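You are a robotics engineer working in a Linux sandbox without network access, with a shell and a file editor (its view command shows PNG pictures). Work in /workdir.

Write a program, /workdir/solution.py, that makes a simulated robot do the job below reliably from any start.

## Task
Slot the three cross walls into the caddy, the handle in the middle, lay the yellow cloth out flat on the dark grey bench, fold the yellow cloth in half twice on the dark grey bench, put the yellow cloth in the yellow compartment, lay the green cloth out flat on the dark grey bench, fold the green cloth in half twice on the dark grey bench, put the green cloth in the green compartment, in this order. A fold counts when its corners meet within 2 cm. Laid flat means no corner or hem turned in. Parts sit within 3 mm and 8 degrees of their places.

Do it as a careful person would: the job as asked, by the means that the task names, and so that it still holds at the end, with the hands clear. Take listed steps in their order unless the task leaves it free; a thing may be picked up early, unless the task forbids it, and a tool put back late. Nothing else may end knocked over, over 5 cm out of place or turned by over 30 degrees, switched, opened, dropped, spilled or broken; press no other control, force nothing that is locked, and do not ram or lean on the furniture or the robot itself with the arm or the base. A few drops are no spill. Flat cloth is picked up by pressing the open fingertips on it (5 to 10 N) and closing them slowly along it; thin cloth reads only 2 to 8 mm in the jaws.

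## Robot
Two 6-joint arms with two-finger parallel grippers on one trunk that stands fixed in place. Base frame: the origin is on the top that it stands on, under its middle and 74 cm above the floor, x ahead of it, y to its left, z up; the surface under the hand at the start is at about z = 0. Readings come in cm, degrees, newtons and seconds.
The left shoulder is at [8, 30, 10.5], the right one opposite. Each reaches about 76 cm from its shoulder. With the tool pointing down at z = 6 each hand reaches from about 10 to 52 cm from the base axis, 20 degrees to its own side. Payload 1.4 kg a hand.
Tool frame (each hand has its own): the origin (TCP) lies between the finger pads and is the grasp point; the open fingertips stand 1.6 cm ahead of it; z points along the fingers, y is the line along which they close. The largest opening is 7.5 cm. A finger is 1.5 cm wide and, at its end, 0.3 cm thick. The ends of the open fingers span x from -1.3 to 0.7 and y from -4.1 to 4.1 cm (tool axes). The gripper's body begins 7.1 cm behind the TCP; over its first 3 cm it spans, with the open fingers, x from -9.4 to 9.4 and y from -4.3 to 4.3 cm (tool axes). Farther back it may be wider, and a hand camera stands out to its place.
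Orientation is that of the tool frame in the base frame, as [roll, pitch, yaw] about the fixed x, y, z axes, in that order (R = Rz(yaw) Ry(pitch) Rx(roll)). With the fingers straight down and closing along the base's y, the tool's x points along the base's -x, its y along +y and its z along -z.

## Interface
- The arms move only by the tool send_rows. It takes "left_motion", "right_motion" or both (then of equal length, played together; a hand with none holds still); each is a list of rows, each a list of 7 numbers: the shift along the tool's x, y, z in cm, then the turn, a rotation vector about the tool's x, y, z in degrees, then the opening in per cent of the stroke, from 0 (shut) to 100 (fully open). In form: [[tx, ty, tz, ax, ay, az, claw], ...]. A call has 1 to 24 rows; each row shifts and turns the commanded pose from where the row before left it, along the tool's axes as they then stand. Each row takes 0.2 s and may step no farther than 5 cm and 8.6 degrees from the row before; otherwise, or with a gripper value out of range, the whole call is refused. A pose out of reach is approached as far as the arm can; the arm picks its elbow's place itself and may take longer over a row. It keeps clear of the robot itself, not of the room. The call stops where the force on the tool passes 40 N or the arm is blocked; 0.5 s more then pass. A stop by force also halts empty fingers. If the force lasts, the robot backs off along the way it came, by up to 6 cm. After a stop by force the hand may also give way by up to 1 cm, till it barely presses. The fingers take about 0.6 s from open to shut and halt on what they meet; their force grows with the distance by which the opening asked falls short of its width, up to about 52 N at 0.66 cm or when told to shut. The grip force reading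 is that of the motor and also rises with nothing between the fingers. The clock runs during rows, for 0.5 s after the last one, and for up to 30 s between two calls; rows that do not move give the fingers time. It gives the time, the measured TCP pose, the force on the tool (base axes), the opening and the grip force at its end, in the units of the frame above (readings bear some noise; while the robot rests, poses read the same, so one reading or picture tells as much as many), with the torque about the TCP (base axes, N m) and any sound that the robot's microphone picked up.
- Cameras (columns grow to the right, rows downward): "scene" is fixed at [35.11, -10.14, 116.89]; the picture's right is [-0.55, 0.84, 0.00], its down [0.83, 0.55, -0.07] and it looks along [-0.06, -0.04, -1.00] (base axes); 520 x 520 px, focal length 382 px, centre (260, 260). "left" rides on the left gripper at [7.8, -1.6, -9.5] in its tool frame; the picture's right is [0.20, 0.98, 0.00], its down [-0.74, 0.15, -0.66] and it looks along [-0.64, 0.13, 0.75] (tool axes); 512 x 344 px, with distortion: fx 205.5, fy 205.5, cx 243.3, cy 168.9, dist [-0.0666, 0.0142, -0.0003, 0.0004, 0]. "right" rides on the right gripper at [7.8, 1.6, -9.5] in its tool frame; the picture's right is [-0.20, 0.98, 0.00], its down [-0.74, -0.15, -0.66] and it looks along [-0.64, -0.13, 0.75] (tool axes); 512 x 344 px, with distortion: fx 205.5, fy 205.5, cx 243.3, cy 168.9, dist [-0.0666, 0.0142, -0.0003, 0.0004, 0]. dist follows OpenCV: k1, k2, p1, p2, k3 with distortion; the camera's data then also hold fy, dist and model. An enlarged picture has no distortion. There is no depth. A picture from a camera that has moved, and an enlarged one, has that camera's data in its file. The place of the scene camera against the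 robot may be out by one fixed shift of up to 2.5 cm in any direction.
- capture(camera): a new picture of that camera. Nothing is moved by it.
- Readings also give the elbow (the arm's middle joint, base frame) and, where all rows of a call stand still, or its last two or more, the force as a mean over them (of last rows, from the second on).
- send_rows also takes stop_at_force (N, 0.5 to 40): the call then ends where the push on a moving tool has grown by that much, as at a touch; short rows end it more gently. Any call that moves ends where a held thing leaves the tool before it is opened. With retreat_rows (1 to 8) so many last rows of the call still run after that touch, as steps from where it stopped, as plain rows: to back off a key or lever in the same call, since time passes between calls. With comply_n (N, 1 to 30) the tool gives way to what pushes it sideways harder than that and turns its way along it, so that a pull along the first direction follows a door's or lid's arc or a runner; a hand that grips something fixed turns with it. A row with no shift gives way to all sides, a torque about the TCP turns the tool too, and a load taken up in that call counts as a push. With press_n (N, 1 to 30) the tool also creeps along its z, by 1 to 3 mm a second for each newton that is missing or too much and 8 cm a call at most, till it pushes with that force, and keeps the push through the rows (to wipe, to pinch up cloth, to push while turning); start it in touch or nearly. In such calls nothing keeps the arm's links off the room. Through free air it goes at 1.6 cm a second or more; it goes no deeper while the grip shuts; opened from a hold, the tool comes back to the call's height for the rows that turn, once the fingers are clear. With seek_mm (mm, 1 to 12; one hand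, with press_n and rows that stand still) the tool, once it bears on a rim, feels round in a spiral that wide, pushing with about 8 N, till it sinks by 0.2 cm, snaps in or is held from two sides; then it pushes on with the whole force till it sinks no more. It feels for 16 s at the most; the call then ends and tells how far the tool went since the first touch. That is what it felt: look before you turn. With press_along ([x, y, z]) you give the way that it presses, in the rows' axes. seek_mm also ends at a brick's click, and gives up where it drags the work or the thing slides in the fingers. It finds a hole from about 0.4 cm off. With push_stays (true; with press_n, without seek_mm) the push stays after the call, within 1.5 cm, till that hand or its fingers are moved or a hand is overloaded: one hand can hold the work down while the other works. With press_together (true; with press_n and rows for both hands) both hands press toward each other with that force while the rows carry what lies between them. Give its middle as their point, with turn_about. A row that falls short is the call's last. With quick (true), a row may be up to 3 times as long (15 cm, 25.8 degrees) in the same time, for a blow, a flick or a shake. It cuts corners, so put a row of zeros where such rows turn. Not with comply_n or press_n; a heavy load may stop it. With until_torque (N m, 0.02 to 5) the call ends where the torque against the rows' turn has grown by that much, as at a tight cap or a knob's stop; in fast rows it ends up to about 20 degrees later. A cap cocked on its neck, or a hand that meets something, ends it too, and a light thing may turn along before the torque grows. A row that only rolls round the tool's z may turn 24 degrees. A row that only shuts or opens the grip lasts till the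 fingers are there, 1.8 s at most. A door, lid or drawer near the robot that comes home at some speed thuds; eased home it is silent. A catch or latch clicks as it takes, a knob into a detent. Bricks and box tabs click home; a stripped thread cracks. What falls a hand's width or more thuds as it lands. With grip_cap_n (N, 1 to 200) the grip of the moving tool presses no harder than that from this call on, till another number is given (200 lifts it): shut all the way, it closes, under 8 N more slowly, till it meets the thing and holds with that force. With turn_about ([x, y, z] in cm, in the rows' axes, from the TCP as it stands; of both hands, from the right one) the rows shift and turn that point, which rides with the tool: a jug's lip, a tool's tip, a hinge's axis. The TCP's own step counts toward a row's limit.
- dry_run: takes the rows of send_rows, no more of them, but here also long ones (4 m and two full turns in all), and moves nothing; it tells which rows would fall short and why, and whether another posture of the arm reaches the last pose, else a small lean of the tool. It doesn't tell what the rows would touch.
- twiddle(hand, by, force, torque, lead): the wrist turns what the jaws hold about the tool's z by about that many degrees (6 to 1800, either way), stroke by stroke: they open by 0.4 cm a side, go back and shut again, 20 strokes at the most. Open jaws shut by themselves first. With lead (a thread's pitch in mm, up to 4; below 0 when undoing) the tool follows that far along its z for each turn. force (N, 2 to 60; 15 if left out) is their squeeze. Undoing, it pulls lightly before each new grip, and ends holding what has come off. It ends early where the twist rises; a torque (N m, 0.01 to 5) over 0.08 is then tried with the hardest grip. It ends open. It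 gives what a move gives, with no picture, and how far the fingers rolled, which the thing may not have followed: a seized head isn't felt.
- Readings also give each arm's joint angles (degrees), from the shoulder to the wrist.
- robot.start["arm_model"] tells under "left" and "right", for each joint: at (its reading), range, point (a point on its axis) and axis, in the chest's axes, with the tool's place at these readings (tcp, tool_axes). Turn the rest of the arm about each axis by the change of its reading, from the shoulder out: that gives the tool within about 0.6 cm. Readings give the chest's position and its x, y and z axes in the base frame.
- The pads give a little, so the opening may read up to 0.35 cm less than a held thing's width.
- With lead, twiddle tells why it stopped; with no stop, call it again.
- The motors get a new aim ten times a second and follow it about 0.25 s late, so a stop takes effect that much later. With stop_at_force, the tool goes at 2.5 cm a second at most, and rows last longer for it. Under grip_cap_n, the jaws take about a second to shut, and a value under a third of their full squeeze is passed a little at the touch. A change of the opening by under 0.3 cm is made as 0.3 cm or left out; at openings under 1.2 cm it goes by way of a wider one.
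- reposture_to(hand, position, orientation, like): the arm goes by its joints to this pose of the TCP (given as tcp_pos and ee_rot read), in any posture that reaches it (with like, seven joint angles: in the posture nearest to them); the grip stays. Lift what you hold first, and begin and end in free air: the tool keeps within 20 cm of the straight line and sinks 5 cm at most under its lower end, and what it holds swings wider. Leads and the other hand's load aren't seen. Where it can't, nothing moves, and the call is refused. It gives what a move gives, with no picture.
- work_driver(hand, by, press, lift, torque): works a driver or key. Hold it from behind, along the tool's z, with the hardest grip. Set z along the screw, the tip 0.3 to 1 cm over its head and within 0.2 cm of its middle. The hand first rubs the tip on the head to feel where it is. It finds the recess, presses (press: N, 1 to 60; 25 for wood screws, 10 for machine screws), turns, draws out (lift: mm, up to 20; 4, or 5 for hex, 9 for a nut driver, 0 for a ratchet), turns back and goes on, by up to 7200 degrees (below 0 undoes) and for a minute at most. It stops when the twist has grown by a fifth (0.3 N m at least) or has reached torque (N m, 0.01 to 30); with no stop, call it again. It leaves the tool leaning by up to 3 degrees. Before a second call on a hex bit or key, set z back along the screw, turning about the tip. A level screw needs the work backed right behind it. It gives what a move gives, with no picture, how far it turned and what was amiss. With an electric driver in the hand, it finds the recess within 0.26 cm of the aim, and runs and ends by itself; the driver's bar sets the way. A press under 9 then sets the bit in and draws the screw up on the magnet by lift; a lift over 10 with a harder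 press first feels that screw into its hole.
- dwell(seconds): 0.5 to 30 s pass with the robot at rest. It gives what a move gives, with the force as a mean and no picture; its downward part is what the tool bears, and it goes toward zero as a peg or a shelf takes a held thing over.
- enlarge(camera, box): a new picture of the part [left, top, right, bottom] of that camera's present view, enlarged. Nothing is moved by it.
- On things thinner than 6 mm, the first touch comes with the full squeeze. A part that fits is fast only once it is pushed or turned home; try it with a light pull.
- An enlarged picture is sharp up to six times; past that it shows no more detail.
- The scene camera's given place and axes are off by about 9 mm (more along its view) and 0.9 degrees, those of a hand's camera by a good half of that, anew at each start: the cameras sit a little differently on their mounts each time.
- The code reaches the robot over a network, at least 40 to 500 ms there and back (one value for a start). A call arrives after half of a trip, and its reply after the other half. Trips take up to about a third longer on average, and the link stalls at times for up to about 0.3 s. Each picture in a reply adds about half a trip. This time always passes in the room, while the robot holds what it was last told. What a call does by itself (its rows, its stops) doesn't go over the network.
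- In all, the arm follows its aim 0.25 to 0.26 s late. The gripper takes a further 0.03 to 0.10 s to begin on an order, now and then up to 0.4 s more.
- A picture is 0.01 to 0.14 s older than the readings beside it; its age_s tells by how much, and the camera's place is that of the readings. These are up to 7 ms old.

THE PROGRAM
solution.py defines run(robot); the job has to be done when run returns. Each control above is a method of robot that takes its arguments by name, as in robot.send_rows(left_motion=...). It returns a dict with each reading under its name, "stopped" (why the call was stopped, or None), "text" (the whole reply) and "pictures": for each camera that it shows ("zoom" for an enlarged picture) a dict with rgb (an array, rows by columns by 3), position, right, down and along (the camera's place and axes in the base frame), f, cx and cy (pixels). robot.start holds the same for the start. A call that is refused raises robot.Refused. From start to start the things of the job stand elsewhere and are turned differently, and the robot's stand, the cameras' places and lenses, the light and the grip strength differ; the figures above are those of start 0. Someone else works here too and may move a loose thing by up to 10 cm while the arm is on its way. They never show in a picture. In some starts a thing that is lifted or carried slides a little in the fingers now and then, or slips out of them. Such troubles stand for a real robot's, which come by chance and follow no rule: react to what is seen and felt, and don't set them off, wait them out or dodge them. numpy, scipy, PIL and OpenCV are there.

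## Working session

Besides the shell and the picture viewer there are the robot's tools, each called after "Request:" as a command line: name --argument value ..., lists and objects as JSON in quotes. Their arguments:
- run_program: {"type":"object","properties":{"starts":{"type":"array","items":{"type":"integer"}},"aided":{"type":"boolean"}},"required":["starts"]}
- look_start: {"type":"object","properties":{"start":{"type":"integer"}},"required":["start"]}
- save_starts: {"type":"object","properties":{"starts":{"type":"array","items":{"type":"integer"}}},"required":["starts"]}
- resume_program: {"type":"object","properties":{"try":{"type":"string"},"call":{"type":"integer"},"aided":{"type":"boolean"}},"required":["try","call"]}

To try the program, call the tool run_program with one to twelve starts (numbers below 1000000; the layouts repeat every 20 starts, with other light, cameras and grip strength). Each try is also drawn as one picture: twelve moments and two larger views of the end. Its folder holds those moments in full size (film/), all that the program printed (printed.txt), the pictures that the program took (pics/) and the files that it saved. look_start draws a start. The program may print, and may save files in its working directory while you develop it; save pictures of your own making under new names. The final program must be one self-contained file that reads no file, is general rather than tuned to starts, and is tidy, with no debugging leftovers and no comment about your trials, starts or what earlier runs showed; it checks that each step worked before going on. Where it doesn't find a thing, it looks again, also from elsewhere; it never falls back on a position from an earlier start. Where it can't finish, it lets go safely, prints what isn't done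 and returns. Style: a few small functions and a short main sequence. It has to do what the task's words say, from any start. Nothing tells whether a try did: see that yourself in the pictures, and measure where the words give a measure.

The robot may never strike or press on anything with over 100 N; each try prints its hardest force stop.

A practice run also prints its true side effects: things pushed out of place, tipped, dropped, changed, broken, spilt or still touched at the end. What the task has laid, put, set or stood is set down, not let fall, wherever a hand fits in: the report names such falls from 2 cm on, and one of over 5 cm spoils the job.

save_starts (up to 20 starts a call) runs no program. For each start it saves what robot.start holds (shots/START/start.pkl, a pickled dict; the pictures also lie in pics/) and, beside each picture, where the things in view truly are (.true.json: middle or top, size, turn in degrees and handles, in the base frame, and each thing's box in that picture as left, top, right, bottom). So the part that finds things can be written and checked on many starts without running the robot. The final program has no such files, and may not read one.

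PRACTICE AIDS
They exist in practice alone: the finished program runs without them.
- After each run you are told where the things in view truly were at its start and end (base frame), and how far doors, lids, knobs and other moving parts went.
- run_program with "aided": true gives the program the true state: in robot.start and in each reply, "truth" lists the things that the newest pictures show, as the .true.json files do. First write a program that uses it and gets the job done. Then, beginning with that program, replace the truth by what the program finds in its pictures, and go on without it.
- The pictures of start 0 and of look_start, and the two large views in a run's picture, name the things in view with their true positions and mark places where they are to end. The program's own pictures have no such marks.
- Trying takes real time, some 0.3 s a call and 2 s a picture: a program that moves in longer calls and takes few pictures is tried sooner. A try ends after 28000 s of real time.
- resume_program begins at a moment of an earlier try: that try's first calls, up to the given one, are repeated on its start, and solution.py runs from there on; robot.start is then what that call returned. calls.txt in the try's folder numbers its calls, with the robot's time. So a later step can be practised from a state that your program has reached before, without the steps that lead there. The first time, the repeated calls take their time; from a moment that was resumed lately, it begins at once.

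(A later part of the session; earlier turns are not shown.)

Request:
run_program --starts '[184,185,186,187,188,189,190,191,192,193,194,195]' --aided true

```text
start 184: the program ran to its end; ended at 1049 s after 559 calls; force stops 0; side effects: none; picture: runs/083_start184/film.png
truly, at the start (base frame, cm): end wall middle [25.0, -26.5, 2.3], turned -143.0 degrees; handle wall middle [23.1, -24.0, 3.6], turned -143.0 degrees; end wall middle [21.2, -21.4, 2.3], turned -143.0 degrees; yellow cloth middle [36.0, -59.9, 0.1], its own corners [[51.4, -73.6, 0.1], [49.8, -45.5, 0.1], [21.4, -46.7, 0.1], [23.1, -74.8, 0.3]], 100% lying open; yellow compartment top [35.4, 5.5, 0.5], turned 90.0 degrees; green cloth middle [8.8, -65.7, 0.1], its own corners [[23.9, -79.7, 0.1], [22.9, -51.7, 0.2], [-5.5, -52.2, 0.1], [-4.4, -80.3, 0.1]], 100% lying open; green compartment top [16.6, 5.5, 0.5], turned 90.0 degrees; wall rest middle [23.1, -24.0, 0.8], turned 127.0 degrees; cloth caddy middle [26.0, 5.5, 2.0], turned 90.0 degrees
truly, at the end (base frame, cm): end wall middle [44.9, 5.8, 2.3], turned -90.0 degrees; handle wall middle [26.1, 5.7, 3.6], turned -90.0 degrees; end wall middle [7.3, 5.6, 2.3], turned -90.0 degrees; yellow cloth middle [35.1, 5.7, 0.8], its own corners [[42.1, -1.3, 0.7], [41.5, -1.4, 1.0], [41.0, -0.5, 1.3], [41.6, -0.4, 0.6]], 27% lying open; dark grey bench top [13.5, -29.0, 0.0], turned 90.0 degrees; yellow compartment top [35.5, 5.8, 0.5], turned 90.0 degrees; green cloth middle [16.9, 5.6, 0.8], its own corners [[23.4, -1.9, 0.8], [23.0, -1.8, 1.2], [22.6, -0.9, 1.7], [23.0, -1.0, 0.6]], 27% lying open; green compartment top [16.7, 5.7, 0.5], turned 90.0 degrees; cloth caddy middle [26.1, 5.7, 2.0], turned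 90.0 degrees; wall rest middle [23.7, -23.2, 0.8], turned 127.0 degrees; wipes carton middle [-13.0, 24.0, 5.5], turned 86.0 degrees
All done.

start 185: the program ran to its end; ended at 909 s after 501 calls; force stops 0; side effects: none; picture: runs/083_start185/film.png
truly, at the start (base frame, cm): end wall middle [32.7, -21.4, 2.3], turned -143.0 degrees; handle wall middle [30.7, -18.9, 3.6], turned -143.0 degrees; end wall middle [28.8, -16.3, 2.3], turned -143.0 degrees; yellow cloth middle [34.2, -58.8, 0.0], its own corners [[49.8, -72.3, 0.1], [47.8, -44.3, 0.1], [19.5, -45.8, 0.1], [21.5, -73.8, 0.1]], 100% lying open; dark grey bench top [13.5, -29.0, 0.0], turned 90.0 degrees; yellow compartment top [35.4, 5.5, 0.5], turned 90.0 degrees; green cloth middle [7.6, -63.2, 0.1], its own corners [[24.2, -75.3, 0.1], [19.9, -47.5, 0.2], [-8.2, -51.5, 0.1], [-3.8, -79.3, 0.1]], 100% lying open; green compartment top [16.6, 5.5, 0.5], turned 90.0 degrees; wall rest middle [30.7, -18.9, 0.8], turned 127.0 degrees; cloth caddy middle [26.0, 5.5, 2.0], turned 90.0 degrees
truly, at the end (base frame, cm): end wall middle [44.8, 5.4, 2.3], turned -90.0 degrees; handle wall middle [26.0, 5.3, 3.6], turned -90.0 degrees; end wall middle [7.2, 5.5, 2.3], turned -90.0 degrees; yellow cloth middle [36.1, 5.3, 0.8], its own corners [[43.2, -1.5, 0.7], [42.4, -1.7, 0.7], [42.3, -0.8, 1.1], [42.6, -1.0, 0.6]], 27% lying open; dark grey bench top [13.5, -29.0, 0.0], turned 90.0 degrees; yellow compartment top [35.4, 5.4, 0.5], turned 90.0 degrees; green cloth middle [16.1, 5.2, 0.8], its own corners [[22.8, -2.3, 0.7], [22.3, -2.1, 1.2], [22.1, -1.1, 1.1], [22.3, -1.6, 0.6]], 28% lying open; green compartment top [16.6, 5.5, 0.5], turned 90.0 degrees; cloth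 caddy middle [26.0, 5.4, 2.0], turned 90.0 degrees; wall rest middle [31.1, -18.7, 0.8], turned 127.0 degrees
All done.

start 186: the program ran to its end; ended at 979 s after 526 calls; force stops 0; side effects: none; picture: runs/083_start186/film.png
truly, at the start (base frame, cm): end wall middle [26.0, -22.8, 2.3], turned 165.0 degrees; handle wall middle [26.8, -19.7, 3.6], turned 165.0 degrees; end wall middle [27.6, -16.6, 2.3], turned 165.0 degrees; yellow cloth middle [35.5, -66.4, 0.0], its own corners [[47.2, -83.4, 0.1], [52.4, -55.7, 0.1], [24.5, -50.1, 0.1], [19.4, -77.7, 0.1]], 100% lying open; dark grey bench top [13.5, -29.0, 0.0], turned 90.0 degrees; yellow compartment top [35.4, 5.5, 0.5], turned 90.0 degrees; green cloth middle [9.3, -65.5, 0.1], its own corners [[21.0, -82.5, 0.1], [26.2, -54.8, 0.1], [-1.6, -49.2, 0.1], [-6.8, -76.8, 0.1]], 100% lying open; green compartment top [16.6, 5.5, 0.5], turned 90.0 degrees; wall rest middle [26.8, -19.7, 0.8], turned 75.0 degrees; cloth caddy middle [26.0, 5.5, 2.0], turned 90.0 degrees
truly, at the end (base frame, cm): end wall middle [44.8, 5.4, 2.3], turned -90.0 degrees; handle wall middle [26.0, 5.6, 3.6], turned -90.0 degrees; end wall middle [7.2, 5.5, 2.3], turned -90.0 degrees; yellow cloth middle [35.1, 4.9, 0.9], its own corners [[41.8, -2.4, 0.7], [41.1, -2.5, 1.7], [41.1, -1.2, 1.9], [40.7, -2.1, 0.6]], 27% lying open; dark grey bench top [13.5, -29.0, 0.0], turned 90.0 degrees; yellow compartment top [35.4, 5.5, 0.5], turned 90.0 degrees; green cloth middle [16.2, 5.1, 0.8], its own corners [[22.9, -2.2, 0.7], [23.0, -1.8, 1.2], [22.9, -0.8, 1.9], [22.3, -1.0, 0.6]], 28% lying open; green compartment top [16.6, 5.6, 0.5], turned 90.0 degrees; cloth caddy middle [26.0, 5.5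, 2.0], turned 90.0 degrees; wall rest middle [27.3, -19.5, 0.8], turned 76.0 degrees
All done.

start 187: the program ran to its end; ended at 980 s after 486 calls; force stops 0; side effects: none; picture: runs/083_start187/film.png
truly, at the start (base frame, cm): end wall middle [27.3, -17.7, 2.3], turned -145.0 degrees; handle wall middle [25.5, -15.1, 3.6], turned -145.0 degrees; end wall middle [23.7, -12.5, 2.3], turned -145.0 degrees; yellow cloth middle [35.9, -66.9, 0.1], its own corners [[48.9, -82.9, 0.1], [51.8, -54.9, 0.1], [23.7, -51.5, 0.1], [20.8, -79.5, 0.3]], 100% lying open; dark grey bench top [13.5, -29.0, 0.0], turned 90.0 degrees; yellow compartment top [35.4, 5.5, 0.5], turned 90.0 degrees; green cloth middle [10.4, -60.7, 0.1], its own corners [[24.0, -76.2, 0.1], [25.9, -48.1, 0.1], [-2.4, -45.8, 0.1], [-4.2, -73.8, 0.1]], 100% lying open; green compartment top [16.6, 5.5, 0.5], turned 90.0 degrees; wall rest middle [25.5, -15.1, 0.8], turned 125.0 degrees; cloth caddy middle [26.0, 5.5, 2.0], turned 90.0 degrees
truly, at the end (base frame, cm): end wall middle [44.7, 5.5, 2.3], turned -90.0 degrees; handle wall middle [25.9, 5.5, 3.6], turned -90.0 degrees; end wall middle [7.1, 5.4, 2.3], turned -90.0 degrees; yellow cloth middle [34.1, 4.5, 0.9], its own corners [[39.4, -3.6, 1.7], [39.6, -3.4, 1.6], [39.9, -1.9, 2.0], [38.2, -3.4, 0.6]], 28% lying open; dark grey bench top [13.5, -29.0, 0.0], turned 90.0 degrees; yellow compartment top [35.3, 5.5, 0.5], turned 90.0 degrees; green cloth middle [16.5, 5.1, 0.8], its own corners [[23.5, -1.8, 0.7], [23.3, -1.5, 1.2], [23.1, -0.6, 1.7], [22.8, -1.4, 0.6]], 27% lying open; green compartment top [16.5, 5.5, 0.5], turned 90.0 degrees; cloth caddy middle [25.9, 5.5, 2.0], turned 90.0 degrees
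All done.

start 188: the program ran to its end; ended at 940 s after 528 calls; force stops 0; side effects: none; picture: runs/083_start188/film.png
truly, at the start (base frame, cm): end wall middle [22.8, -17.9, 2.3], turned -157.0 degrees; handle wall middle [21.5, -15.0, 3.6], turned -157.0 degrees; end wall middle [20.3, -12.0, 2.3], turned -157.0 degrees; yellow cloth middle [38.1, -58.9, 0.0], its own corners [[50.6, -75.3, 0.1], [53.5, -47.5, -2.2], [26.4, -43.1, 0.1], [22.6, -71.0, 0.1]], 100% lying open; dark grey bench top [13.5, -29.0, 0.0], turned 90.0 degrees; yellow compartment top [35.4, 5.5, 0.5], turned 90.0 degrees; green cloth middle [11.3, -68.4, 0.1], its own corners [[24.4, -84.3, 0.1], [27.2, -56.3, 0.1], [-1.0, -53.1, 0.1], [-3.7, -81.1, 0.1]], 100% lying open; green compartment top [16.6, 5.5, 0.5], turned 90.0 degrees; wall rest middle [21.5, -15.0, 0.8], turned 113.0 degrees; cloth caddy middle [26.0, 5.5, 2.0], turned 90.0 degrees
truly, at the end (base frame, cm): end wall middle [7.1, 5.6, 2.3], turned -90.0 degrees; handle wall middle [25.9, 5.6, 3.6], turned -90.0 degrees; end wall middle [44.7, 5.4, 2.3], turned -90.0 degrees; yellow cloth middle [35.2, 5.0, 0.8], its own corners [[41.8, -2.4, 0.8], [41.8, -2.0, 1.1], [41.5, -1.3, 1.2], [41.4, -1.4, 0.6]], 28% lying open; dark grey bench top [13.5, -29.0, 0.0], turned 90.0 degrees; yellow compartment top [35.3, 5.4, 0.5], turned 90.0 degrees; green cloth middle [16.4, 4.9, 0.9], its own corners [[22.4, -3.0, 0.7], [22.8, -2.7, 1.2], [23.0, -1.4, 1.1], [22.1, -1.5, 0.6]], 29% lying open; green compartment top [16.5, 5.5, 0.5], turned 90.0 degrees; cloth caddy middle [25.9, 5.5, 2.0], turned 90.0 degrees; wall rest middle [21.5, -14.9, 0.8], turned 113.0 degrees
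All done.

start 189: the program ran to its end; ended at 1163 s after 531 calls; force stops 0; side effects: none; picture: runs/083_start189/film.png
truly, at the start (base frame, cm): end wall middle [23.6, -17.8, 2.3], turned -176.0 degrees; handle wall middle [23.4, -14.6, 3.6], turned -176.0 degrees; end wall middle [23.2, -11.4, 2.3], turned -176.0 degrees; yellow cloth middle [38.0, -60.6, 0.0], its own corners [[48.3, -78.5, 0.1], [53.4, -51.4, -3.7], [28.5, -43.4, 0.1], [21.0, -70.5, 0.1]], 100% lying open; dark grey bench top [13.5, -29.0, 0.0], turned 90.0 degrees; yellow compartment top [35.4, 5.5, 0.5], turned 90.0 degrees; green cloth middle [13.1, -61.0, 0.1], its own corners [[27.7, -75.6, 0.1], [27.8, -47.5, 0.2], [-0.6, -46.9, 0.1], [-0.7, -75.0, 0.1]], 100% lying open; green compartment top [16.6, 5.5, 0.5], turned 90.0 degrees; wall rest middle [23.4, -14.6, 0.8], turned 94.0 degrees; cloth caddy middle [26.0, 5.5, 2.0], turned 90.0 degrees
truly, at the end (base frame, cm): end wall middle [44.7, 5.4, 2.3], turned -91.0 degrees; handle wall middle [25.9, 6.0, 3.6], turned -91.0 degrees; end wall middle [7.1, 6.3, 2.3], turned -91.0 degrees; yellow cloth middle [35.3, 5.3, 0.8], its own corners [[41.8, -2.2, 0.7], [41.3, -2.0, 0.9], [41.4, -1.0, 1.4], [41.2, -1.4, 0.6]], 28% lying open; dark grey bench top [13.5, -29.0, 0.0], turned 90.0 degrees; yellow compartment top [35.3, 5.7, 0.5], turned 89.0 degrees; green cloth middle [16.4, 5.9, 0.8], its own corners [[22.6, -1.9, 1.0], [22.2, -1.7, 1.2], [22.4, -0.3, 1.7], [21.9, -1.0, 0.6]], 28% lying open; green compartment top [16.5, 6.0, 0.5], turned 89.0 degrees; cloth caddy middle [25.9, 5.9, 2.0], turned 89.0 degrees
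All done.

start 190: the program ran to its end; ended at 1109 s after 544 calls; force stops 0; side effects: none; picture: runs/083_start190/film.png
truly, at the start (base frame, cm): end wall middle [29.4, -23.1, 2.3], turned 174.0 degrees; handle wall middle [29.7, -19.9, 3.6], turned 174.0 degrees; end wall middle [30.1, -16.8, 2.3], turned 174.0 degrees; yellow cloth middle [39.0, -66.0, 0.0], its own corners [[52.2, -81.9, 0.1], [53.2, -54.0, -3.0], [26.7, -50.7, 0.1], [24.0, -78.7, 0.3]], 100% lying open; dark grey bench top [13.5, -29.0, 0.0], turned 90.0 degrees; yellow compartment top [35.4, 5.5, 0.5], turned 90.0 degrees; green cloth middle [12.1, -60.5, 0.1], its own corners [[24.0, -77.3, 0.2], [28.8, -49.6, 0.1], [1.0, -44.3, 0.1], [-3.8, -72.0, 0.1]], 100% lying open; green compartment top [16.6, 5.5, 0.5], turned 90.0 degrees; wall rest middle [29.7, -19.9, 0.8], turned 84.0 degrees; cloth caddy middle [26.0, 5.5, 2.0], turned 90.0 degrees
truly, at the end (base frame, cm): end wall middle [44.7, 5.8, 2.3], turned -90.0 degrees; handle wall middle [25.9, 5.6, 3.6], turned -90.0 degrees; end wall middle [7.1, 5.4, 2.3], turned -90.0 degrees; yellow cloth middle [35.0, 4.9, 0.8], its own corners [[41.6, -2.6, 0.7], [41.2, -2.2, 1.3], [41.3, -1.4, 1.5], [40.9, -1.6, 0.6]], 27% lying open; dark grey bench top [13.5, -29.0, 0.0], turned 90.0 degrees; yellow compartment top [35.3, 5.6, 0.5], turned 90.0 degrees; green cloth middle [16.3, 5.2, 0.8], its own corners [[23.8, -1.4, 0.7], [23.2, -1.5, 0.8], [22.7, -0.8, 1.5], [23.2, -0.7, 0.6]], 27% lying open; green compartment top [16.5, 5.6, 0.5], turned 90.0 degrees; cloth caddy middle [25.9, 5.6, 2.0], turned 90.0 degrees; wall rest middle [29.4, -19.6, 0.8], turned 84.0 degrees
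All done.

start 191: the program ran to its end; ended at 1102 s after 645 calls; force stops 0; side effects: none; picture: runs/083_start191/film.png
truly, at the start (base frame, cm): end wall middle [31.4, -20.7, 2.3], turned 176.0 degrees; handle wall middle [31.6, -17.5, 3.6], turned 176.0 degrees; end wall middle [31.8, -14.3, 2.3], turned 176.0 degrees; yellow cloth middle [44.3, -66.8, 0.0], its own corners [[59.3, -79.3, -3.2], [57.0, -51.4, 0.1], [28.8, -54.8, 0.1], [32.7, -82.7, 0.1]], 100% lying open; dark grey bench top [18.5, -29.0, 0.0], turned 90.0 degrees; yellow compartment top [40.4, 5.5, 0.5], turned 90.0 degrees; green cloth middle [16.2, -71.2, 0.1], its own corners [[34.1, -81.5, 0.3], [26.8, -54.3, 0.1], [-0.8, -61.3, 0.1], [6.6, -88.4, 0.1]], 100% lying open; green compartment top [21.6, 5.5, 0.5], turned 90.0 degrees; wall rest middle [31.6, -17.5, 0.8], turned 86.0 degrees; cloth caddy middle [31.0, 5.5, 2.0], turned 90.0 degrees
truly, at the end (base frame, cm): end wall middle [49.1, 5.2, 2.3], turned -91.0 degrees; handle wall middle [30.3, 5.6, 3.6], turned -91.0 degrees; end wall middle [11.5, 6.2, 2.3], turned -92.0 degrees; yellow cloth middle [39.5, 5.4, 0.8], its own corners [[45.9, -2.1, 0.7], [45.8, -1.8, 0.9], [45.9, -0.6, 1.4], [45.0, -1.7, 0.6]], 27% lying open; dark grey bench top [18.5, -29.0, 0.0], turned 90.0 degrees; yellow compartment top [39.7, 5.4, 0.5], turned 89.0 degrees; green cloth middle [20.8, 5.7, 0.8], its own corners [[27.4, -1.7, 0.7], [26.9, -1.3, 1.1], [26.9, -0.2, 1.7], [26.7, -1.2, 0.6]], 28% lying open; green compartment top [20.9, 5.9, 0.5], turned 89.0 degrees; cloth caddy middle [30.3, 5.7, 2.0], turned 89.0 degrees; wipes carton middle [-8.0, 24.0, 5.5], turned 86.0 degrees
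All done.

start 192: the program ran to its end; ended at 1198 s after 636 calls; force stops 0; side effects: none; picture: runs/083_start192/film.png
truly, at the start (base frame, cm): end wall middle [31.0, -28.2, 2.3], turned -157.0 degrees; handle wall middle [29.8, -25.2, 3.6], turned -157.0 degrees; end wall middle [28.6, -22.3, 2.3], turned -157.0 degrees; yellow cloth middle [34.8, -60.8, 0.1], its own corners [[50.5, -73.8, 0.1], [48.0, -45.9, 0.1], [19.7, -48.5, 0.1], [22.5, -75.9, 0.3]], 100% lying open; dark grey bench top [13.5, -29.0, 0.0], turned 90.0 degrees; yellow compartment top [35.4, 5.5, 0.5], turned 90.0 degrees; green cloth middle [12.9, -63.9, 1.2], its own corners [[7.0, -74.7, 0.2], [21.0, -71.8, 0.1], [21.6, -55.2, 0.1], [2.6, -53.2, 0.1]], 43% lying open; green compartment top [16.6, 5.5, 0.5], turned 90.0 degrees; wall rest middle [29.8, -25.2, 0.8], turned 113.0 degrees; cloth caddy middle [26.0, 5.5, 2.0], turned 90.0 degrees
truly, at the end (base frame, cm): end wall middle [44.8, 5.5, 2.3], turned -90.0 degrees; handle wall middle [26.0, 5.6, 3.6], turned -90.0 degrees; end wall middle [7.3, 5.5, 2.3], turned -90.0 degrees; yellow cloth middle [35.8, 5.2, 0.8], its own corners [[42.1, -2.5, 0.7], [41.4, -2.4, 0.7], [40.5, -0.3, 2.4], [41.9, -1.5, 0.6]], 27% lying open; dark grey bench top [13.5, -29.0, 0.0], turned 90.0 degrees; yellow compartment top [35.5, 5.4, 0.5], turned 90.0 degrees; green cloth middle [16.2, 5.4, 1.2], its own corners [[23.8, -1.1, 0.8], [24.0, -0.7, 0.8], [22.7, -0.8, 1.2], [19.5, -0.2, 0.6]], 28% lying open; green compartment top [16.7, 5.5, 0.5], turned 90.0 degrees; cloth caddy middle [26.1, 5.5, 2.0], turned 90.0 degrees; wall rest middle [29.6, -25.2, 0.8], turned 113.0 degrees
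All done.

start 193: the program ran to its end; ended at 934 s after 516 calls; force stops 0; side effects: none; picture: runs/083_start193/film.png
truly, at the start (base frame, cm): end wall middle [30.5, -18.9, 2.3], turned -151.0 degrees; handle wall middle [29.0, -16.1, 3.6], turned -151.0 degrees; end wall middle [27.4, -13.2, 2.3], turned -151.0 degrees; yellow cloth middle [39.6, -58.9, 0.1], its own corners [[54.4, -73.1, 0.1], [53.8, -45.0, 0.1], [25.4, -45.5, 0.1], [26.1, -72.8, 0.3]], 100% lying open; dark grey bench top [18.5, -29.0, 0.0], turned 90.0 degrees; yellow compartment top [40.4, 5.5, 0.5], turned 90.0 degrees; green cloth middle [17.9, -63.9, 1.2], its own corners [[12.0, -74.7, 0.2], [26.0, -71.8, 0.1], [26.5, -55.1, 0.1], [7.6, -53.2, 0.1]], 43% lying open; green compartment top [21.6, 5.5, 0.5], turned 90.0 degrees; wall rest middle [29.0, -16.1, 0.8], turned 119.0 degrees; cloth caddy middle [31.0, 5.5, 2.0], turned 90.0 degrees
truly, at the end (base frame, cm): end wall middle [49.8, 5.7, 2.3], turned -90.0 degrees; handle wall middle [31.0, 5.7, 3.6], turned -90.0 degrees; end wall middle [12.2, 5.6, 2.3], turned -90.0 degrees; yellow cloth middle [40.7, 5.2, 0.8], its own corners [[47.6, -1.7, 0.7], [47.2, -2.0, 1.0], [47.1, -0.4, 1.4], [46.8, -1.3, 0.6]], 27% lying open; dark grey bench top [18.5, -29.0, 0.0], turned 90.0 degrees; yellow compartment top [40.4, 5.6, 0.5], turned 90.0 degrees; green cloth middle [21.3, 5.1, 0.8], its own corners [[27.6, -2.5, 1.1], [27.7, -2.2, 1.1], [27.5, -1.2, 1.2], [26.9, -1.5, 0.6]], 27% lying open; green compartment top [21.6, 5.6, 0.5], turned 90.0 degrees; cloth caddy middle [31.0, 5.6, 2.0], turned 90.0 degrees; wipes carton middle [-8.0, 24.0, 5.5], turned 86.0 degrees
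All done.

start 194: the program ran to its end; ended at 898 s after 492 calls; force stops 0; side effects: none; picture: runs/083_start194/film.png
truly, at the start (base frame, cm): end wall middle [27.7, -18.9, 2.3], turned -152.0 degrees; handle wall middle [26.2, -16.1, 3.6], turned -152.0 degrees; end wall middle [24.7, -13.3, 2.3], turned -152.0 degrees; yellow cloth middle [38.1, -68.7, 0.0], its own corners [[53.0, -83.0, -0.1], [52.4, -54.8, 0.1], [24.0, -55.0, 0.1], [24.7, -83.1, 0.3]], 100% lying open; dark grey bench top [13.5, -29.0, 0.0], turned 90.0 degrees; yellow compartment top [35.4, 5.5, 0.5], turned 90.0 degrees; green cloth middle [13.0, -62.0, 0.1], its own corners [[28.6, -75.5, 0.1], [26.6, -47.4, 0.1], [-1.8, -49.0, 0.1], [0.3, -77.1, 0.1]], 100% lying open; green compartment top [16.6, 5.5, 0.5], turned 90.0 degrees; wall rest middle [26.2, -16.1, 0.8], turned 118.0 degrees; cloth caddy middle [26.0, 5.5, 2.0], turned 90.0 degrees
truly, at the end (base frame, cm): end wall middle [44.7, 5.5, 2.3], turned -90.0 degrees; handle wall middle [25.9, 5.5, 3.6], turned -90.0 degrees; end wall middle [7.2, 5.5, 2.3], turned -90.0 degrees; yellow cloth middle [34.7, 4.8, 1.0], its own corners [[39.7, -3.7, 1.3], [40.1, -3.4, 1.2], [42.7, 0.5, 0.7], [38.2, -3.0, 0.6]], 29% lying open; dark grey bench top [13.5, -29.0, 0.0], turned 90.0 degrees; yellow compartment top [35.4, 5.5, 0.5], turned 90.0 degrees; green cloth middle [16.6, 5.4, 0.8], its own corners [[23.8, -1.5, 0.7], [23.1, -1.4, 1.1], [22.8, -0.6, 1.5], [23.3, -0.9, 0.6]], 28% lying open; green compartment top [16.6, 5.5, 0.5], turned 90.0 degrees; cloth caddy middle [26.0, 5.5, 2.0], turned 90.0 degrees; wipes carton middle [-13.0, 24.0, 5.5], turned 86.0 degrees
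All done.

start 195: the program ran to its end; ended at 969 s after 522 calls; force stops 0; side effects: none; picture: runs/083_start195/film.png
truly, at the start (base frame, cm): end wall middle [33.8, -19.9, 2.3], turned -171.0 degrees; handle wall middle [33.3, -16.8, 3.6], turned -171.0 degrees; end wall middle [32.8, -13.6, 2.3], turned -171.0 degrees; yellow cloth middle [41.2, -69.5, 0.1], its own corners [[56.9, -82.9, 0.1], [54.7, -54.8, 0.1], [26.4, -56.6, 0.1], [28.6, -84.6, 0.3]], 100% lying open; yellow compartment top [40.4, 5.5, 0.5], turned 90.0 degrees; green cloth middle [10.8, -62.6, 0.0], its own corners [[18.2, -81.9, 0.1], [29.6, -56.2, 0.1], [3.9, -44.2, 0.1], [-7.5, -70.0, 0.1]], 100% lying open; green compartment top [21.6, 5.5, 0.5], turned 90.0 degrees; wall rest middle [33.3, -16.8, 0.8], turned 99.0 degrees; cloth caddy middle [31.0, 5.5, 2.0], turned 90.0 degrees
truly, at the end (base frame, cm): end wall middle [49.7, 5.6, 2.3], turned -90.0 degrees; handle wall middle [30.9, 5.4, 3.6], turned -90.0 degrees; end wall middle [12.1, 5.6, 2.3], turned -90.0 degrees; yellow cloth middle [40.4, 5.2, 0.8], its own corners [[47.2, -2.0, 0.7], [47.0, -1.8, 0.8], [46.9, -0.6, 0.9], [46.6, -1.5, 0.6]], 27% lying open; dark grey bench top [18.5, -29.0, 0.0], turned 90.0 degrees; yellow compartment top [40.3, 5.5, 0.5], turned 90.0 degrees; green cloth middle [21.2, 5.3, 0.8], its own corners [[27.2, -2.3, 1.0], [27.6, -2.0, 1.0], [27.4, -1.2, 1.2], [26.6, -1.5, 0.6]], 28% lying open; green compartment top [21.5, 5.5, 0.5], turned 90.0 degrees; cloth caddy middle [30.9, 5.5, 2.0], turned 90.0 degrees; wipes carton middle [-8.0, 24.0, 5.5], turned 86.0 degrees
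All done.
```

```bash
cd /workdir; cp -r src old/src18; python3 an24.py 083; python3 an25.py 083; grep -H -E 'RETRY|TROUBLE|SHIFT' runs/083_start*/log.txt | cut -c1-200; cat an24.py
```

```text
184y w0.33 nearshift [ 0.1 -0.5] [-0.  -0.1] tip [ 3.7  3.8  1.6] n [ 0.2  0.5  0.1] [-0.2 -0.5  0.2] lo [ 0.3 -0.2  1.1] hi [-0.8 -0.2  0.5] D 1.3 1.2 end 1.5
184g w0.33 nearshift [-0.3 -0.3] [ 0.1 -0.1] tip [ 4.   3.5  1.7] n [ 0.3  0.4  0.1] [-0.3 -0.4  0.2] lo [-0.1  0.4  1.1] hi [-1.  -0.   0.7] D 1.5 1.4 end 1.6
185y w0.32 nearshift [-0.6  0.2] [-0.1 -0.1] tip [ 4.3  4.   1.7] n [ 0.2  0.4  0.1] [-0.2 -0.4  0.2] lo [ 0.4  0.5  0.9] hi [-0.5  0.3  0.2] D 1.3 1.1 end 1.2
185g w0.32 nearshift [-0.8  0.2] [-0. -0.] tip [ 4.6  3.4  1.6] n [ 0.3  0.3  0.1] [-0.3 -0.3  0.2] lo [ 0.5  0.5  0.6] hi [-0.2 -0.   0.5] D 1.2 1.1 end 1.4
186y w0.32 nearshift [-0.2  0.3] [-0.2  0. ] tip [ 4.7  2.9  1.4] n [ 0.2  0.7  0.1] [-0.2 -0.7  0.2] lo [ 1.3 -0.6  1.3] hi [-0.3 -0.3  1.1] D 2.1 1.7 end 1.8
186g w0.32 nearshift [-0.6 -0. ] [-0. -0.] tip [ 4.2  3.3  1.6] n [ 0.2  0.5  0.1] [-0.2 -0.5  0.2] lo [ 0.6 -0.3  1.4] hi [-0.2 -0.5  0.8] D 1.6 1.0 end 1.8
187y w0.34 nearshift [-1.4  0.3] [-0.2  0.1] tip [ 5.2  2.3  1.5] n [ 0.1  0.8  0.1] [-0.1 -0.8  0.2] lo [ 1.8 -1.1  1.3] hi [ 0.4 -1.2  0.8] D 2.8 2.6 end 2.7
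187g w0.38 nearshift [ 0.4 -0.5] [ 0.  0.] tip [ 4.8  3.4  1.7] n [-0.   0.5  0.1] [ 0.  -0.5  0.2] lo [ 1.  -0.5  1.2] hi [ 0.1 -0.6  0.6] D 1.8 1.5 end 1.6
188y w0.32 nearshift [-0.4  0. ] [ 0.1 -0.1] tip [ 3.8  3.8  1.6] n [ 0.3  0.3  0.1] [-0.3 -0.3  0.2] lo [ 0.5 -0.4  0.7] hi [-0.3 -0.8  0.6] D 1.3 1.2 end 1.2
188g w0.29 nearshift [-0.6  0. ] [ 0.  -0.1] tip [ 3.6  3.8  1.5] n [ 0.4  0.3  0.1] [-0.4 -0.3  0.2] lo [ 0.3 -0.5  0.7] hi [-0.8 -0.8  0.6] D 1.7 1.6 end 1.8
189y w0.37 nearshift [-0.5  0.1] [-0.1  0. ] tip [ 4.4  3.7  1.6] n [ 0.3  0.3  0.1] [-0.4 -0.3  0.2] lo [ 0.1  0.4  1. ] hi [-0.7  0.3  0.6] D 1.2 1.0 end 1.4
189g w0.37 nearshift [-0.4 -0.7] [-0.2  0. ] tip [ 4.4  3.5  1.4] n [ 0.3  0.6  0.1] [-0.3 -0.6  0.2] lo [ 0.8 -0.2  1.3] hi [-0.4 -0.5  0.6] D 1.6 1.3 end 1.8
190y w0.34 nearshift [-0.2  0.1] [ 0.  0.] tip [ 4.1  3.8  1.6] n [ 0.3  0.4  0.1] [-0.3 -0.4  0.2] lo [ 0.1  0.4  1. ] hi [-0.5  0.3  0.7] D 1.2 1.0 end 1.5
190g w0.34 nearshift [-0.8  0.2] [-0.1  0. ] tip [ 4.   3.7  1.7] n [ 0.4  0.3  0.1] [-0.3 -0.3  0.2] lo [-0.3  0.4  0.9] hi [-1.  -0.1  0.5] D 1.5 1.5 end 1.5
191y w0.39 nearshift [-0.1 -0.3] [ 0.  0.] tip [ 4.5  3.7  1.5] n [ 0.1  0.6  0.1] [-0.1 -0.6  0.2] lo [ 1.1 -0.5  1.2] hi [ 0.  -0.6  0.6] D 1.9 1.5 end 1.7
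191g w0.37 nearshift [ 0.  -0.4] [-0.1  0. ] tip [ 4.1  3.9  1.4] n [ 0.2  0.5  0.1] [-0.2 -0.5  0.2] lo [ 0.8  0.   1.2] hi [-0.  -0.2  0.7] D 1.5 1.1 end 1.9
192y w0.26 nearshift [ 0.2 -0. ] [-0.  0.] tip [ 3.7  4.   1.6] n [ 0.6  0.1  0.1] [-0.6 -0.1  0.1] lo [ 1.2  2.1  1.8] hi [-0.9  0.6  0.1] D 3.3 2.9 end 3.2
192g w0.22 nearshift [ 0.3  0. ] [-1.8  0.8] tip [ 3.6  3.   1.8] n [ 0.7  0.3  0.1] [-0.7 -0.3  0.2] lo [ 1.7  1.8  2. ] hi [-1.3  0.2  0.9] D 3.7 3.4 end 4.5
193y w0.33 nearshift [ 0.2 -0. ] [-0.1  0.1] tip [ 4.3  3.3  1.6] n [ 0.1  0.6  0.1] [-0.1 -0.6  0.2] lo [ 0.8 -0.2  1.2] hi [-0.8 -0.2  0.6] D 1.7 1.6 end 1.7
193g w0.33 nearshift [-0.1  0. ] [-0.2  0. ] tip [ 3.7  3.5  1.5] n [ 0.4  0.4  0.1] [-0.4 -0.4  0.2] lo [ 0.2 -0.1  0.9] hi [-0.6 -0.5  0.5] D 1.4 1.4 end 1.3
194y w0.35 nearshift [ 0.2 -0.4] [-0.1  0. ] tip [ 4.6  3.6  1.5] n [ 0.   0.6  0.1] [-0.  -0.7  0.3] lo [ 1.5 -0.3  1.1] hi [ 0.4 -0.4  0.7] D 2.0 1.7 end 5.7
194g w0.35 nearshift [-0.2  0.1] [ 0.  0.] tip [ 4.2  4.3  1.7] n [ 0.2  0.3  0.1] [-0.2 -0.3  0.2] lo [ 0.4  0.5  1.1] hi [-0.3  0.2  0.6] D 1.4 1.1 end 1.6
195y w0.31 nearshift [-0.5  0. ] [-0.1  0. ] tip [ 4.3  3.8  1.5] n [ 0.2  0.4  0.1] [-0.2 -0.4  0.2] lo [ 0.7 -0.1  0.7] hi [-0.1 -0.1  0.5] D 1.1 0.9 end 1.4
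195g w0.37 nearshift [-0.9  0.2] [ 0.  0.] tip [ 4.2  3.5  1.6] n [ 0.2  0.5  0.1] [-0.2 -0.5  0.2] lo [ 0.5 -0.2  0.9] hi [-0.2 -0.7  0.5] D 1.3 1.2 end 1.2
083_start184 y [0.18, 0.22] [ 0.3  0.9] x0 [-11.6  12.2  12.2 -11.9] x [-2.1 -1.3 -0.9 -1.1] 1.3 {} 
083_start184 g [0.2, 0.2] [ 0.5  0.9] x0 [-11.   12.8  12.6 -11.5] x [-1.5 -0.8 -0.1 -0.6] 1.5 {} 
083_start185 y [0.21, 0.24] [ 0.4  0.9] x0 [-11.4  12.5  12.4 -11.8] x [-2.1 -1.2 -0.3 -0.7] 1.4 {} 
083_start185 g [0.21, 0.24] [ 0.2  0.8] x0 [-10.3  13.3  12.8 -11.3] x [-1.  -0.3  0.1 -0.1] 1.2 {} 
083_start186 y [0.17, 0.17] [ 0.3  0.9] x0 [-11.3  12.6  12.4 -11.8] x [-2.1 -1.2 -0.5 -0.8] 1.4 {} 
083_start186 g [0.17, 0.17] [ 0.2  1. ] x0 [-11.3  12.7  12.3 -11.9] x [-2.  -1.  -0.6 -0.6] 1.4 {} 
083_start187 y [0.23, 0.19] [ 0.5  0.8] x0 [-11.5  12.3  12.3 -12. ] x [-2.3 -1.7 -0.4 -0.8] 1.4 {} 
083_start187 g [0.19, 0.19] [ 0.2  1. ] x0 [-11.1  12.7  12.5 -11.7] x [-2.1 -1.2 -0.  -0.2] 1.4 {} 
083_start188 y [0.21, 0.21] [ 0.1  0.7] x0 [-11.3  12.6  11.9 -11.8] x [-1.9 -1.4 -0.5 -0.6] 1.3 {} 
083_start188 g [0.21, 0.21] [ 0.6  0.9] x0 [-11.   12.8  12.3 -11.7] x [-1.6 -1.  -0.4 -0.9] 1.5 {} 
083_start189 y [0.18, 0.22] [ 0.3  0.9] x0 [-11.3  12.5  12.3 -11.9] x [-2.  -1.2 -0.5 -0.8] 1.5 {} 
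083_start189 g [0.22, 0.22] [ 0.4  0.9] x0 [-11.1  12.2  12.  -12.2] x [-2.3 -1.6 -0.6 -1. ] 1.5 {} 
083_start190 y [0.2, 0.22] [ 0.2  1. ] x0 [-11.   12.6  12.5 -11.7] x [-2.  -1.1 -0.4 -0.6] 1.3 {} 
083_start190 g [0.18, 0.19] [ 0.4  0.8] x0 [-11.3  12.6  12.5 -11.6] x [-1.9 -1.2 -0.4 -0.8] 1.3 {} 
083_start191 y [0.19, 0.2] [ 0.2  1. ] x0 [-11.4  12.3  12.  -12.1] x [-2.1 -1.1 -0.6 -0.8] 1.4 {} 
083_start191 g [0.2, 0.2] [ 0.4  0.9] x0 [-11.9  11.8  11.9 -12.3] x [-2.6 -1.9 -0.6 -1. ] 1.5 {} 
083_start192 y [0.18, 0.22] [ 0.8  3.2] x0 [-11.2  12.3  12.1 -12.2] x [-1.4 -1.3 -1.4 -4.6] 1.5 {} ***
083_start192 g [0.18, 0.18] [ 1.4  2.5] x0 [ -9.9  13.6  12.6 -11.4] x [-0.5  0.2 -0.4 -2.6] 3.5 {} ***
083_start193 y [0.18, 0.18] [ 0.5  1.1] x0 [-11.2  12.6  12.1 -12.1] x [-1.9 -0.9 -0.6 -1.1] 1.6 {} 
083_start193 g [0.18, 0.18] [ 0.4  1.1] x0 [-11.1  12.1  11.7 -12.1] x [-2.4 -1.6 -1.  -1.3] 1.5 {} 
083_start194 y [0.18, 0.19] [ 0.3  1. ] x0 [-11.4  12.5  12.3 -11.8] x [-1.8 -0.8 -0.7 -0.9] 1.4 {} 
083_start194 g [0.22, 0.24] [ 0.5  0.8] x0 [-11.4  12.3  12.1 -12. ] x [-1.8 -1.1 -0.5 -0.9] 1.4 {} 
083_start195 y [0.2, 0.22] [ 0.2  1. ] x0 [-10.8  12.9  12.2 -11.9] x [-1.5 -0.5 -0.8 -0.7] 1.4 {} 
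083_start195 g [0.2, 0.22] [ 0.1  1. ] x0 [-11.4  12.2  11.9 -12.2] x [-2.2 -1.3 -0.7 -0.8] 1.6 {} 
runs/083_start184/log.txt:   SHIFT wall rest [ 23.1 -24.  127. ] [ 29.2 -19.1 130. ] call 76
runs/083_start184/log.txt:   SHIFT wall rest [ 29.2 -19.1 130. ] [-11.2 -40.6 -90. ] call 150
runs/083_start184/log.txt:   SHIFT wall rest [-11.2 -40.6 -90. ] [ 23.7 -23.2 127. ] call 557
runs/083_start185/log.txt:   SHIFT wall rest [ 30.7 -18.9 127. ] [-10.5 -40.4 -90. ] call 112
runs/083_start185/log.txt:   SHIFT wall rest [-10.5 -40.4 -90. ] [ 30.9 -38.8  70. ] call 478
runs/083_start185/log.txt:RETRY move_rest Lost('a part is not where it was')
runs/083_start185/log.txt:   SHIFT wall rest [ 30.9 -38.8  70. ] [ 31.1 -18.7 127. ] call 499
runs/083_start186/log.txt:   SHIFT wall rest [ 26.8 -19.7  75. ] [  -9.4  -40.1 -121. ] call 128
runs/083_start186/log.txt:   SHIFT wall rest [  -9.4  -40.1 -121. ] [ 27.3 -19.5  76. ] call 524
runs/083_start187/log.txt:   SHIFT wall rest [ 25.5 -15.1 125. ] [-10.7 -40.6 -91. ] call 107
runs/083_start187/log.txt:   SHIFT wall rest [-10.7 -40.6 -91. ] [ 25.3 -15.3 124. ] call 484
runs/083_start188/log.txt:   SHIFT wall rest [ 21.5 -15.  113. ] [ -9.6 -40.6 -91. ] call 156
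runs/083_start188/log.txt:   SHIFT wall rest [ -9.6 -40.6 -91. ] [ 21.5 -14.9 113. ] call 526
runs/083_start189/log.txt:   SHIFT wall rest [ 23.4 -14.6  94. ] [-10.7 -40.8 -90. ] call 127
runs/083_start189/log.txt:   SHIFT wall rest [-10.7 -40.8 -90. ] [ 23.9 -14.4  93. ] call 529
runs/083_start190/log.txt:   SHIFT wall rest [ 29.7 -19.9  84. ] [-10.1 -40.1 -90. ] call 122
runs/083_start190/log.txt:RETRY put_in Lost('the fingers did not get the cloth')
runs/083_start190/log.txt:   SHIFT wall rest [-10.1 -40.1 -90. ] [ 29.4 -19.6  84. ] call 542
runs/083_start191/log.txt:RETRY seat_wall Lost('a part is not where it was')
runs/083_start191/log.txt:   SHIFT cloth caddy [31.   5.5 90. ] [30.4  5.6 89. ] call 161
runs/083_start191/log.txt:   SHIFT cloth caddy [30.4  5.6 89. ] [29.9  5.7 89. ] call 167
runs/083_start191/log.txt:   SHIFT wall rest [ 31.6 -17.5  86. ] [ 31.5 -16.9  85. ] call 207
runs/083_start191/log.txt:   SHIFT wall rest [ 31.5 -16.9  85. ] [-10.7 -40.2 -91. ] call 242
runs/083_start191/log.txt:   SHIFT wall rest [-10.7 -40.2 -91. ] [ 32.  -17.6  86. ] call 643
runs/083_start192/log.txt:   SHIFT wall rest [ 29.8 -25.2 113. ] [ 30.  -25.6 111. ] call 91
runs/083_start192/log.txt:   SHIFT wall rest [ 30.  -25.6 111. ] [-10.5 -40.4 -91. ] call 121
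runs/083_start192/log.txt:RETRY put_in Lost('the fingers did not get the cloth')
runs/083_start192/log.txt:RETRY twice Lost('the fingers did not get all the layers')
runs/083_start192/log.txt:RETRY put_in Lost('the fingers did not get the cloth')
runs/083_start192/log.txt:   SHIFT wall rest [-10.5 -40.4 -91. ] [ 29.6 -25.2 113. ] call 634
runs/083_start193/log.txt:   SHIFT wall rest [ 29.  -16.1 119. ] [-10.8 -40.4 -91. ] call 119
runs/083_start193/log.txt:   SHIFT wall rest [-10.8 -40.4 -91. ] [ 29.6 -15.8 118. ] call 514
runs/083_start194/log.txt:   SHIFT wall rest [ 26.2 -16.1 118. ] [-11.1 -40.3 -91. ] call 111
runs/083_start194/log.txt:   SHIFT wall rest [-11.1 -40.3 -91. ] [ 27.1 -16.5 117. ] call 490
runs/083_start195/log.txt:   SHIFT wall rest [ 33.3 -16.8  99. ] [-11.  -40.3 -91. ] call 128
runs/083_start195/log.txt:   SHIFT wall rest [-11.  -40.3 -91. ] [ 33.2 -17.   98. ] call 520
import re,glob,sys,json,numpy as np
np.set_printoptions(precision=1,suppress=True,linewidth=220,sign=' ')
for r in sys.argv[1:]:
  for f in sorted(glob.glob(f'runs/{r}_start*/rec.jsonl')):
    R=[json.loads(l) for l in open(f)]
    for col in ('yellow','green'):
        T={x['tag']:x for x in R if x['stage']=='twice' and x['colour']==col}
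        if 'done' not in T: continue
        P0=np.array(T['before']['P']); o=np.argsort(P0[:,0]); near,far=o[:2],o[2:]
        near=near[np.argsort(-P0[near,0])]; Pd=np.array(T['down']['P']); far=far[np.argsort(Pd[far,2])]
        out=f"{f[14:17]}{col[0]} w{T['pinched']['w'][1]:.2f}"
        P=np.array(T['done']['P']); m=P[near].mean(0); m[2]=0
        out+=f" nearshift {(Pd[near].mean(0)-P0[near].mean(0))[:2]} {(P[near].mean(0)-Pd[near].mean(0))[:2]} tip {np.array(T['down']['tips'][1])-Pd[near].mean(0)*[1,1,0]} n {P[near[0]]-m} {P[near[1]]-m} lo {P[far[0]]-m} hi {P[far[1]]-m}"
        D=max(np.linalg.norm(a-b) for a in P for b in P); D2=max(np.linalg.norm((a-b)[:2]) for a in P for b in P)
        I=[x for x in R if x['stage']=='in' and x['colour']==col and x['tag']=='done']
        E=max(np.linalg.norm(a-b) for a in np.array(I[-1]['P']) for b in np.array(I[-1]['P'])) if I else 0
        print(out,f"D {D:.1f} {D2:.1f} end {E:.1f}")
```

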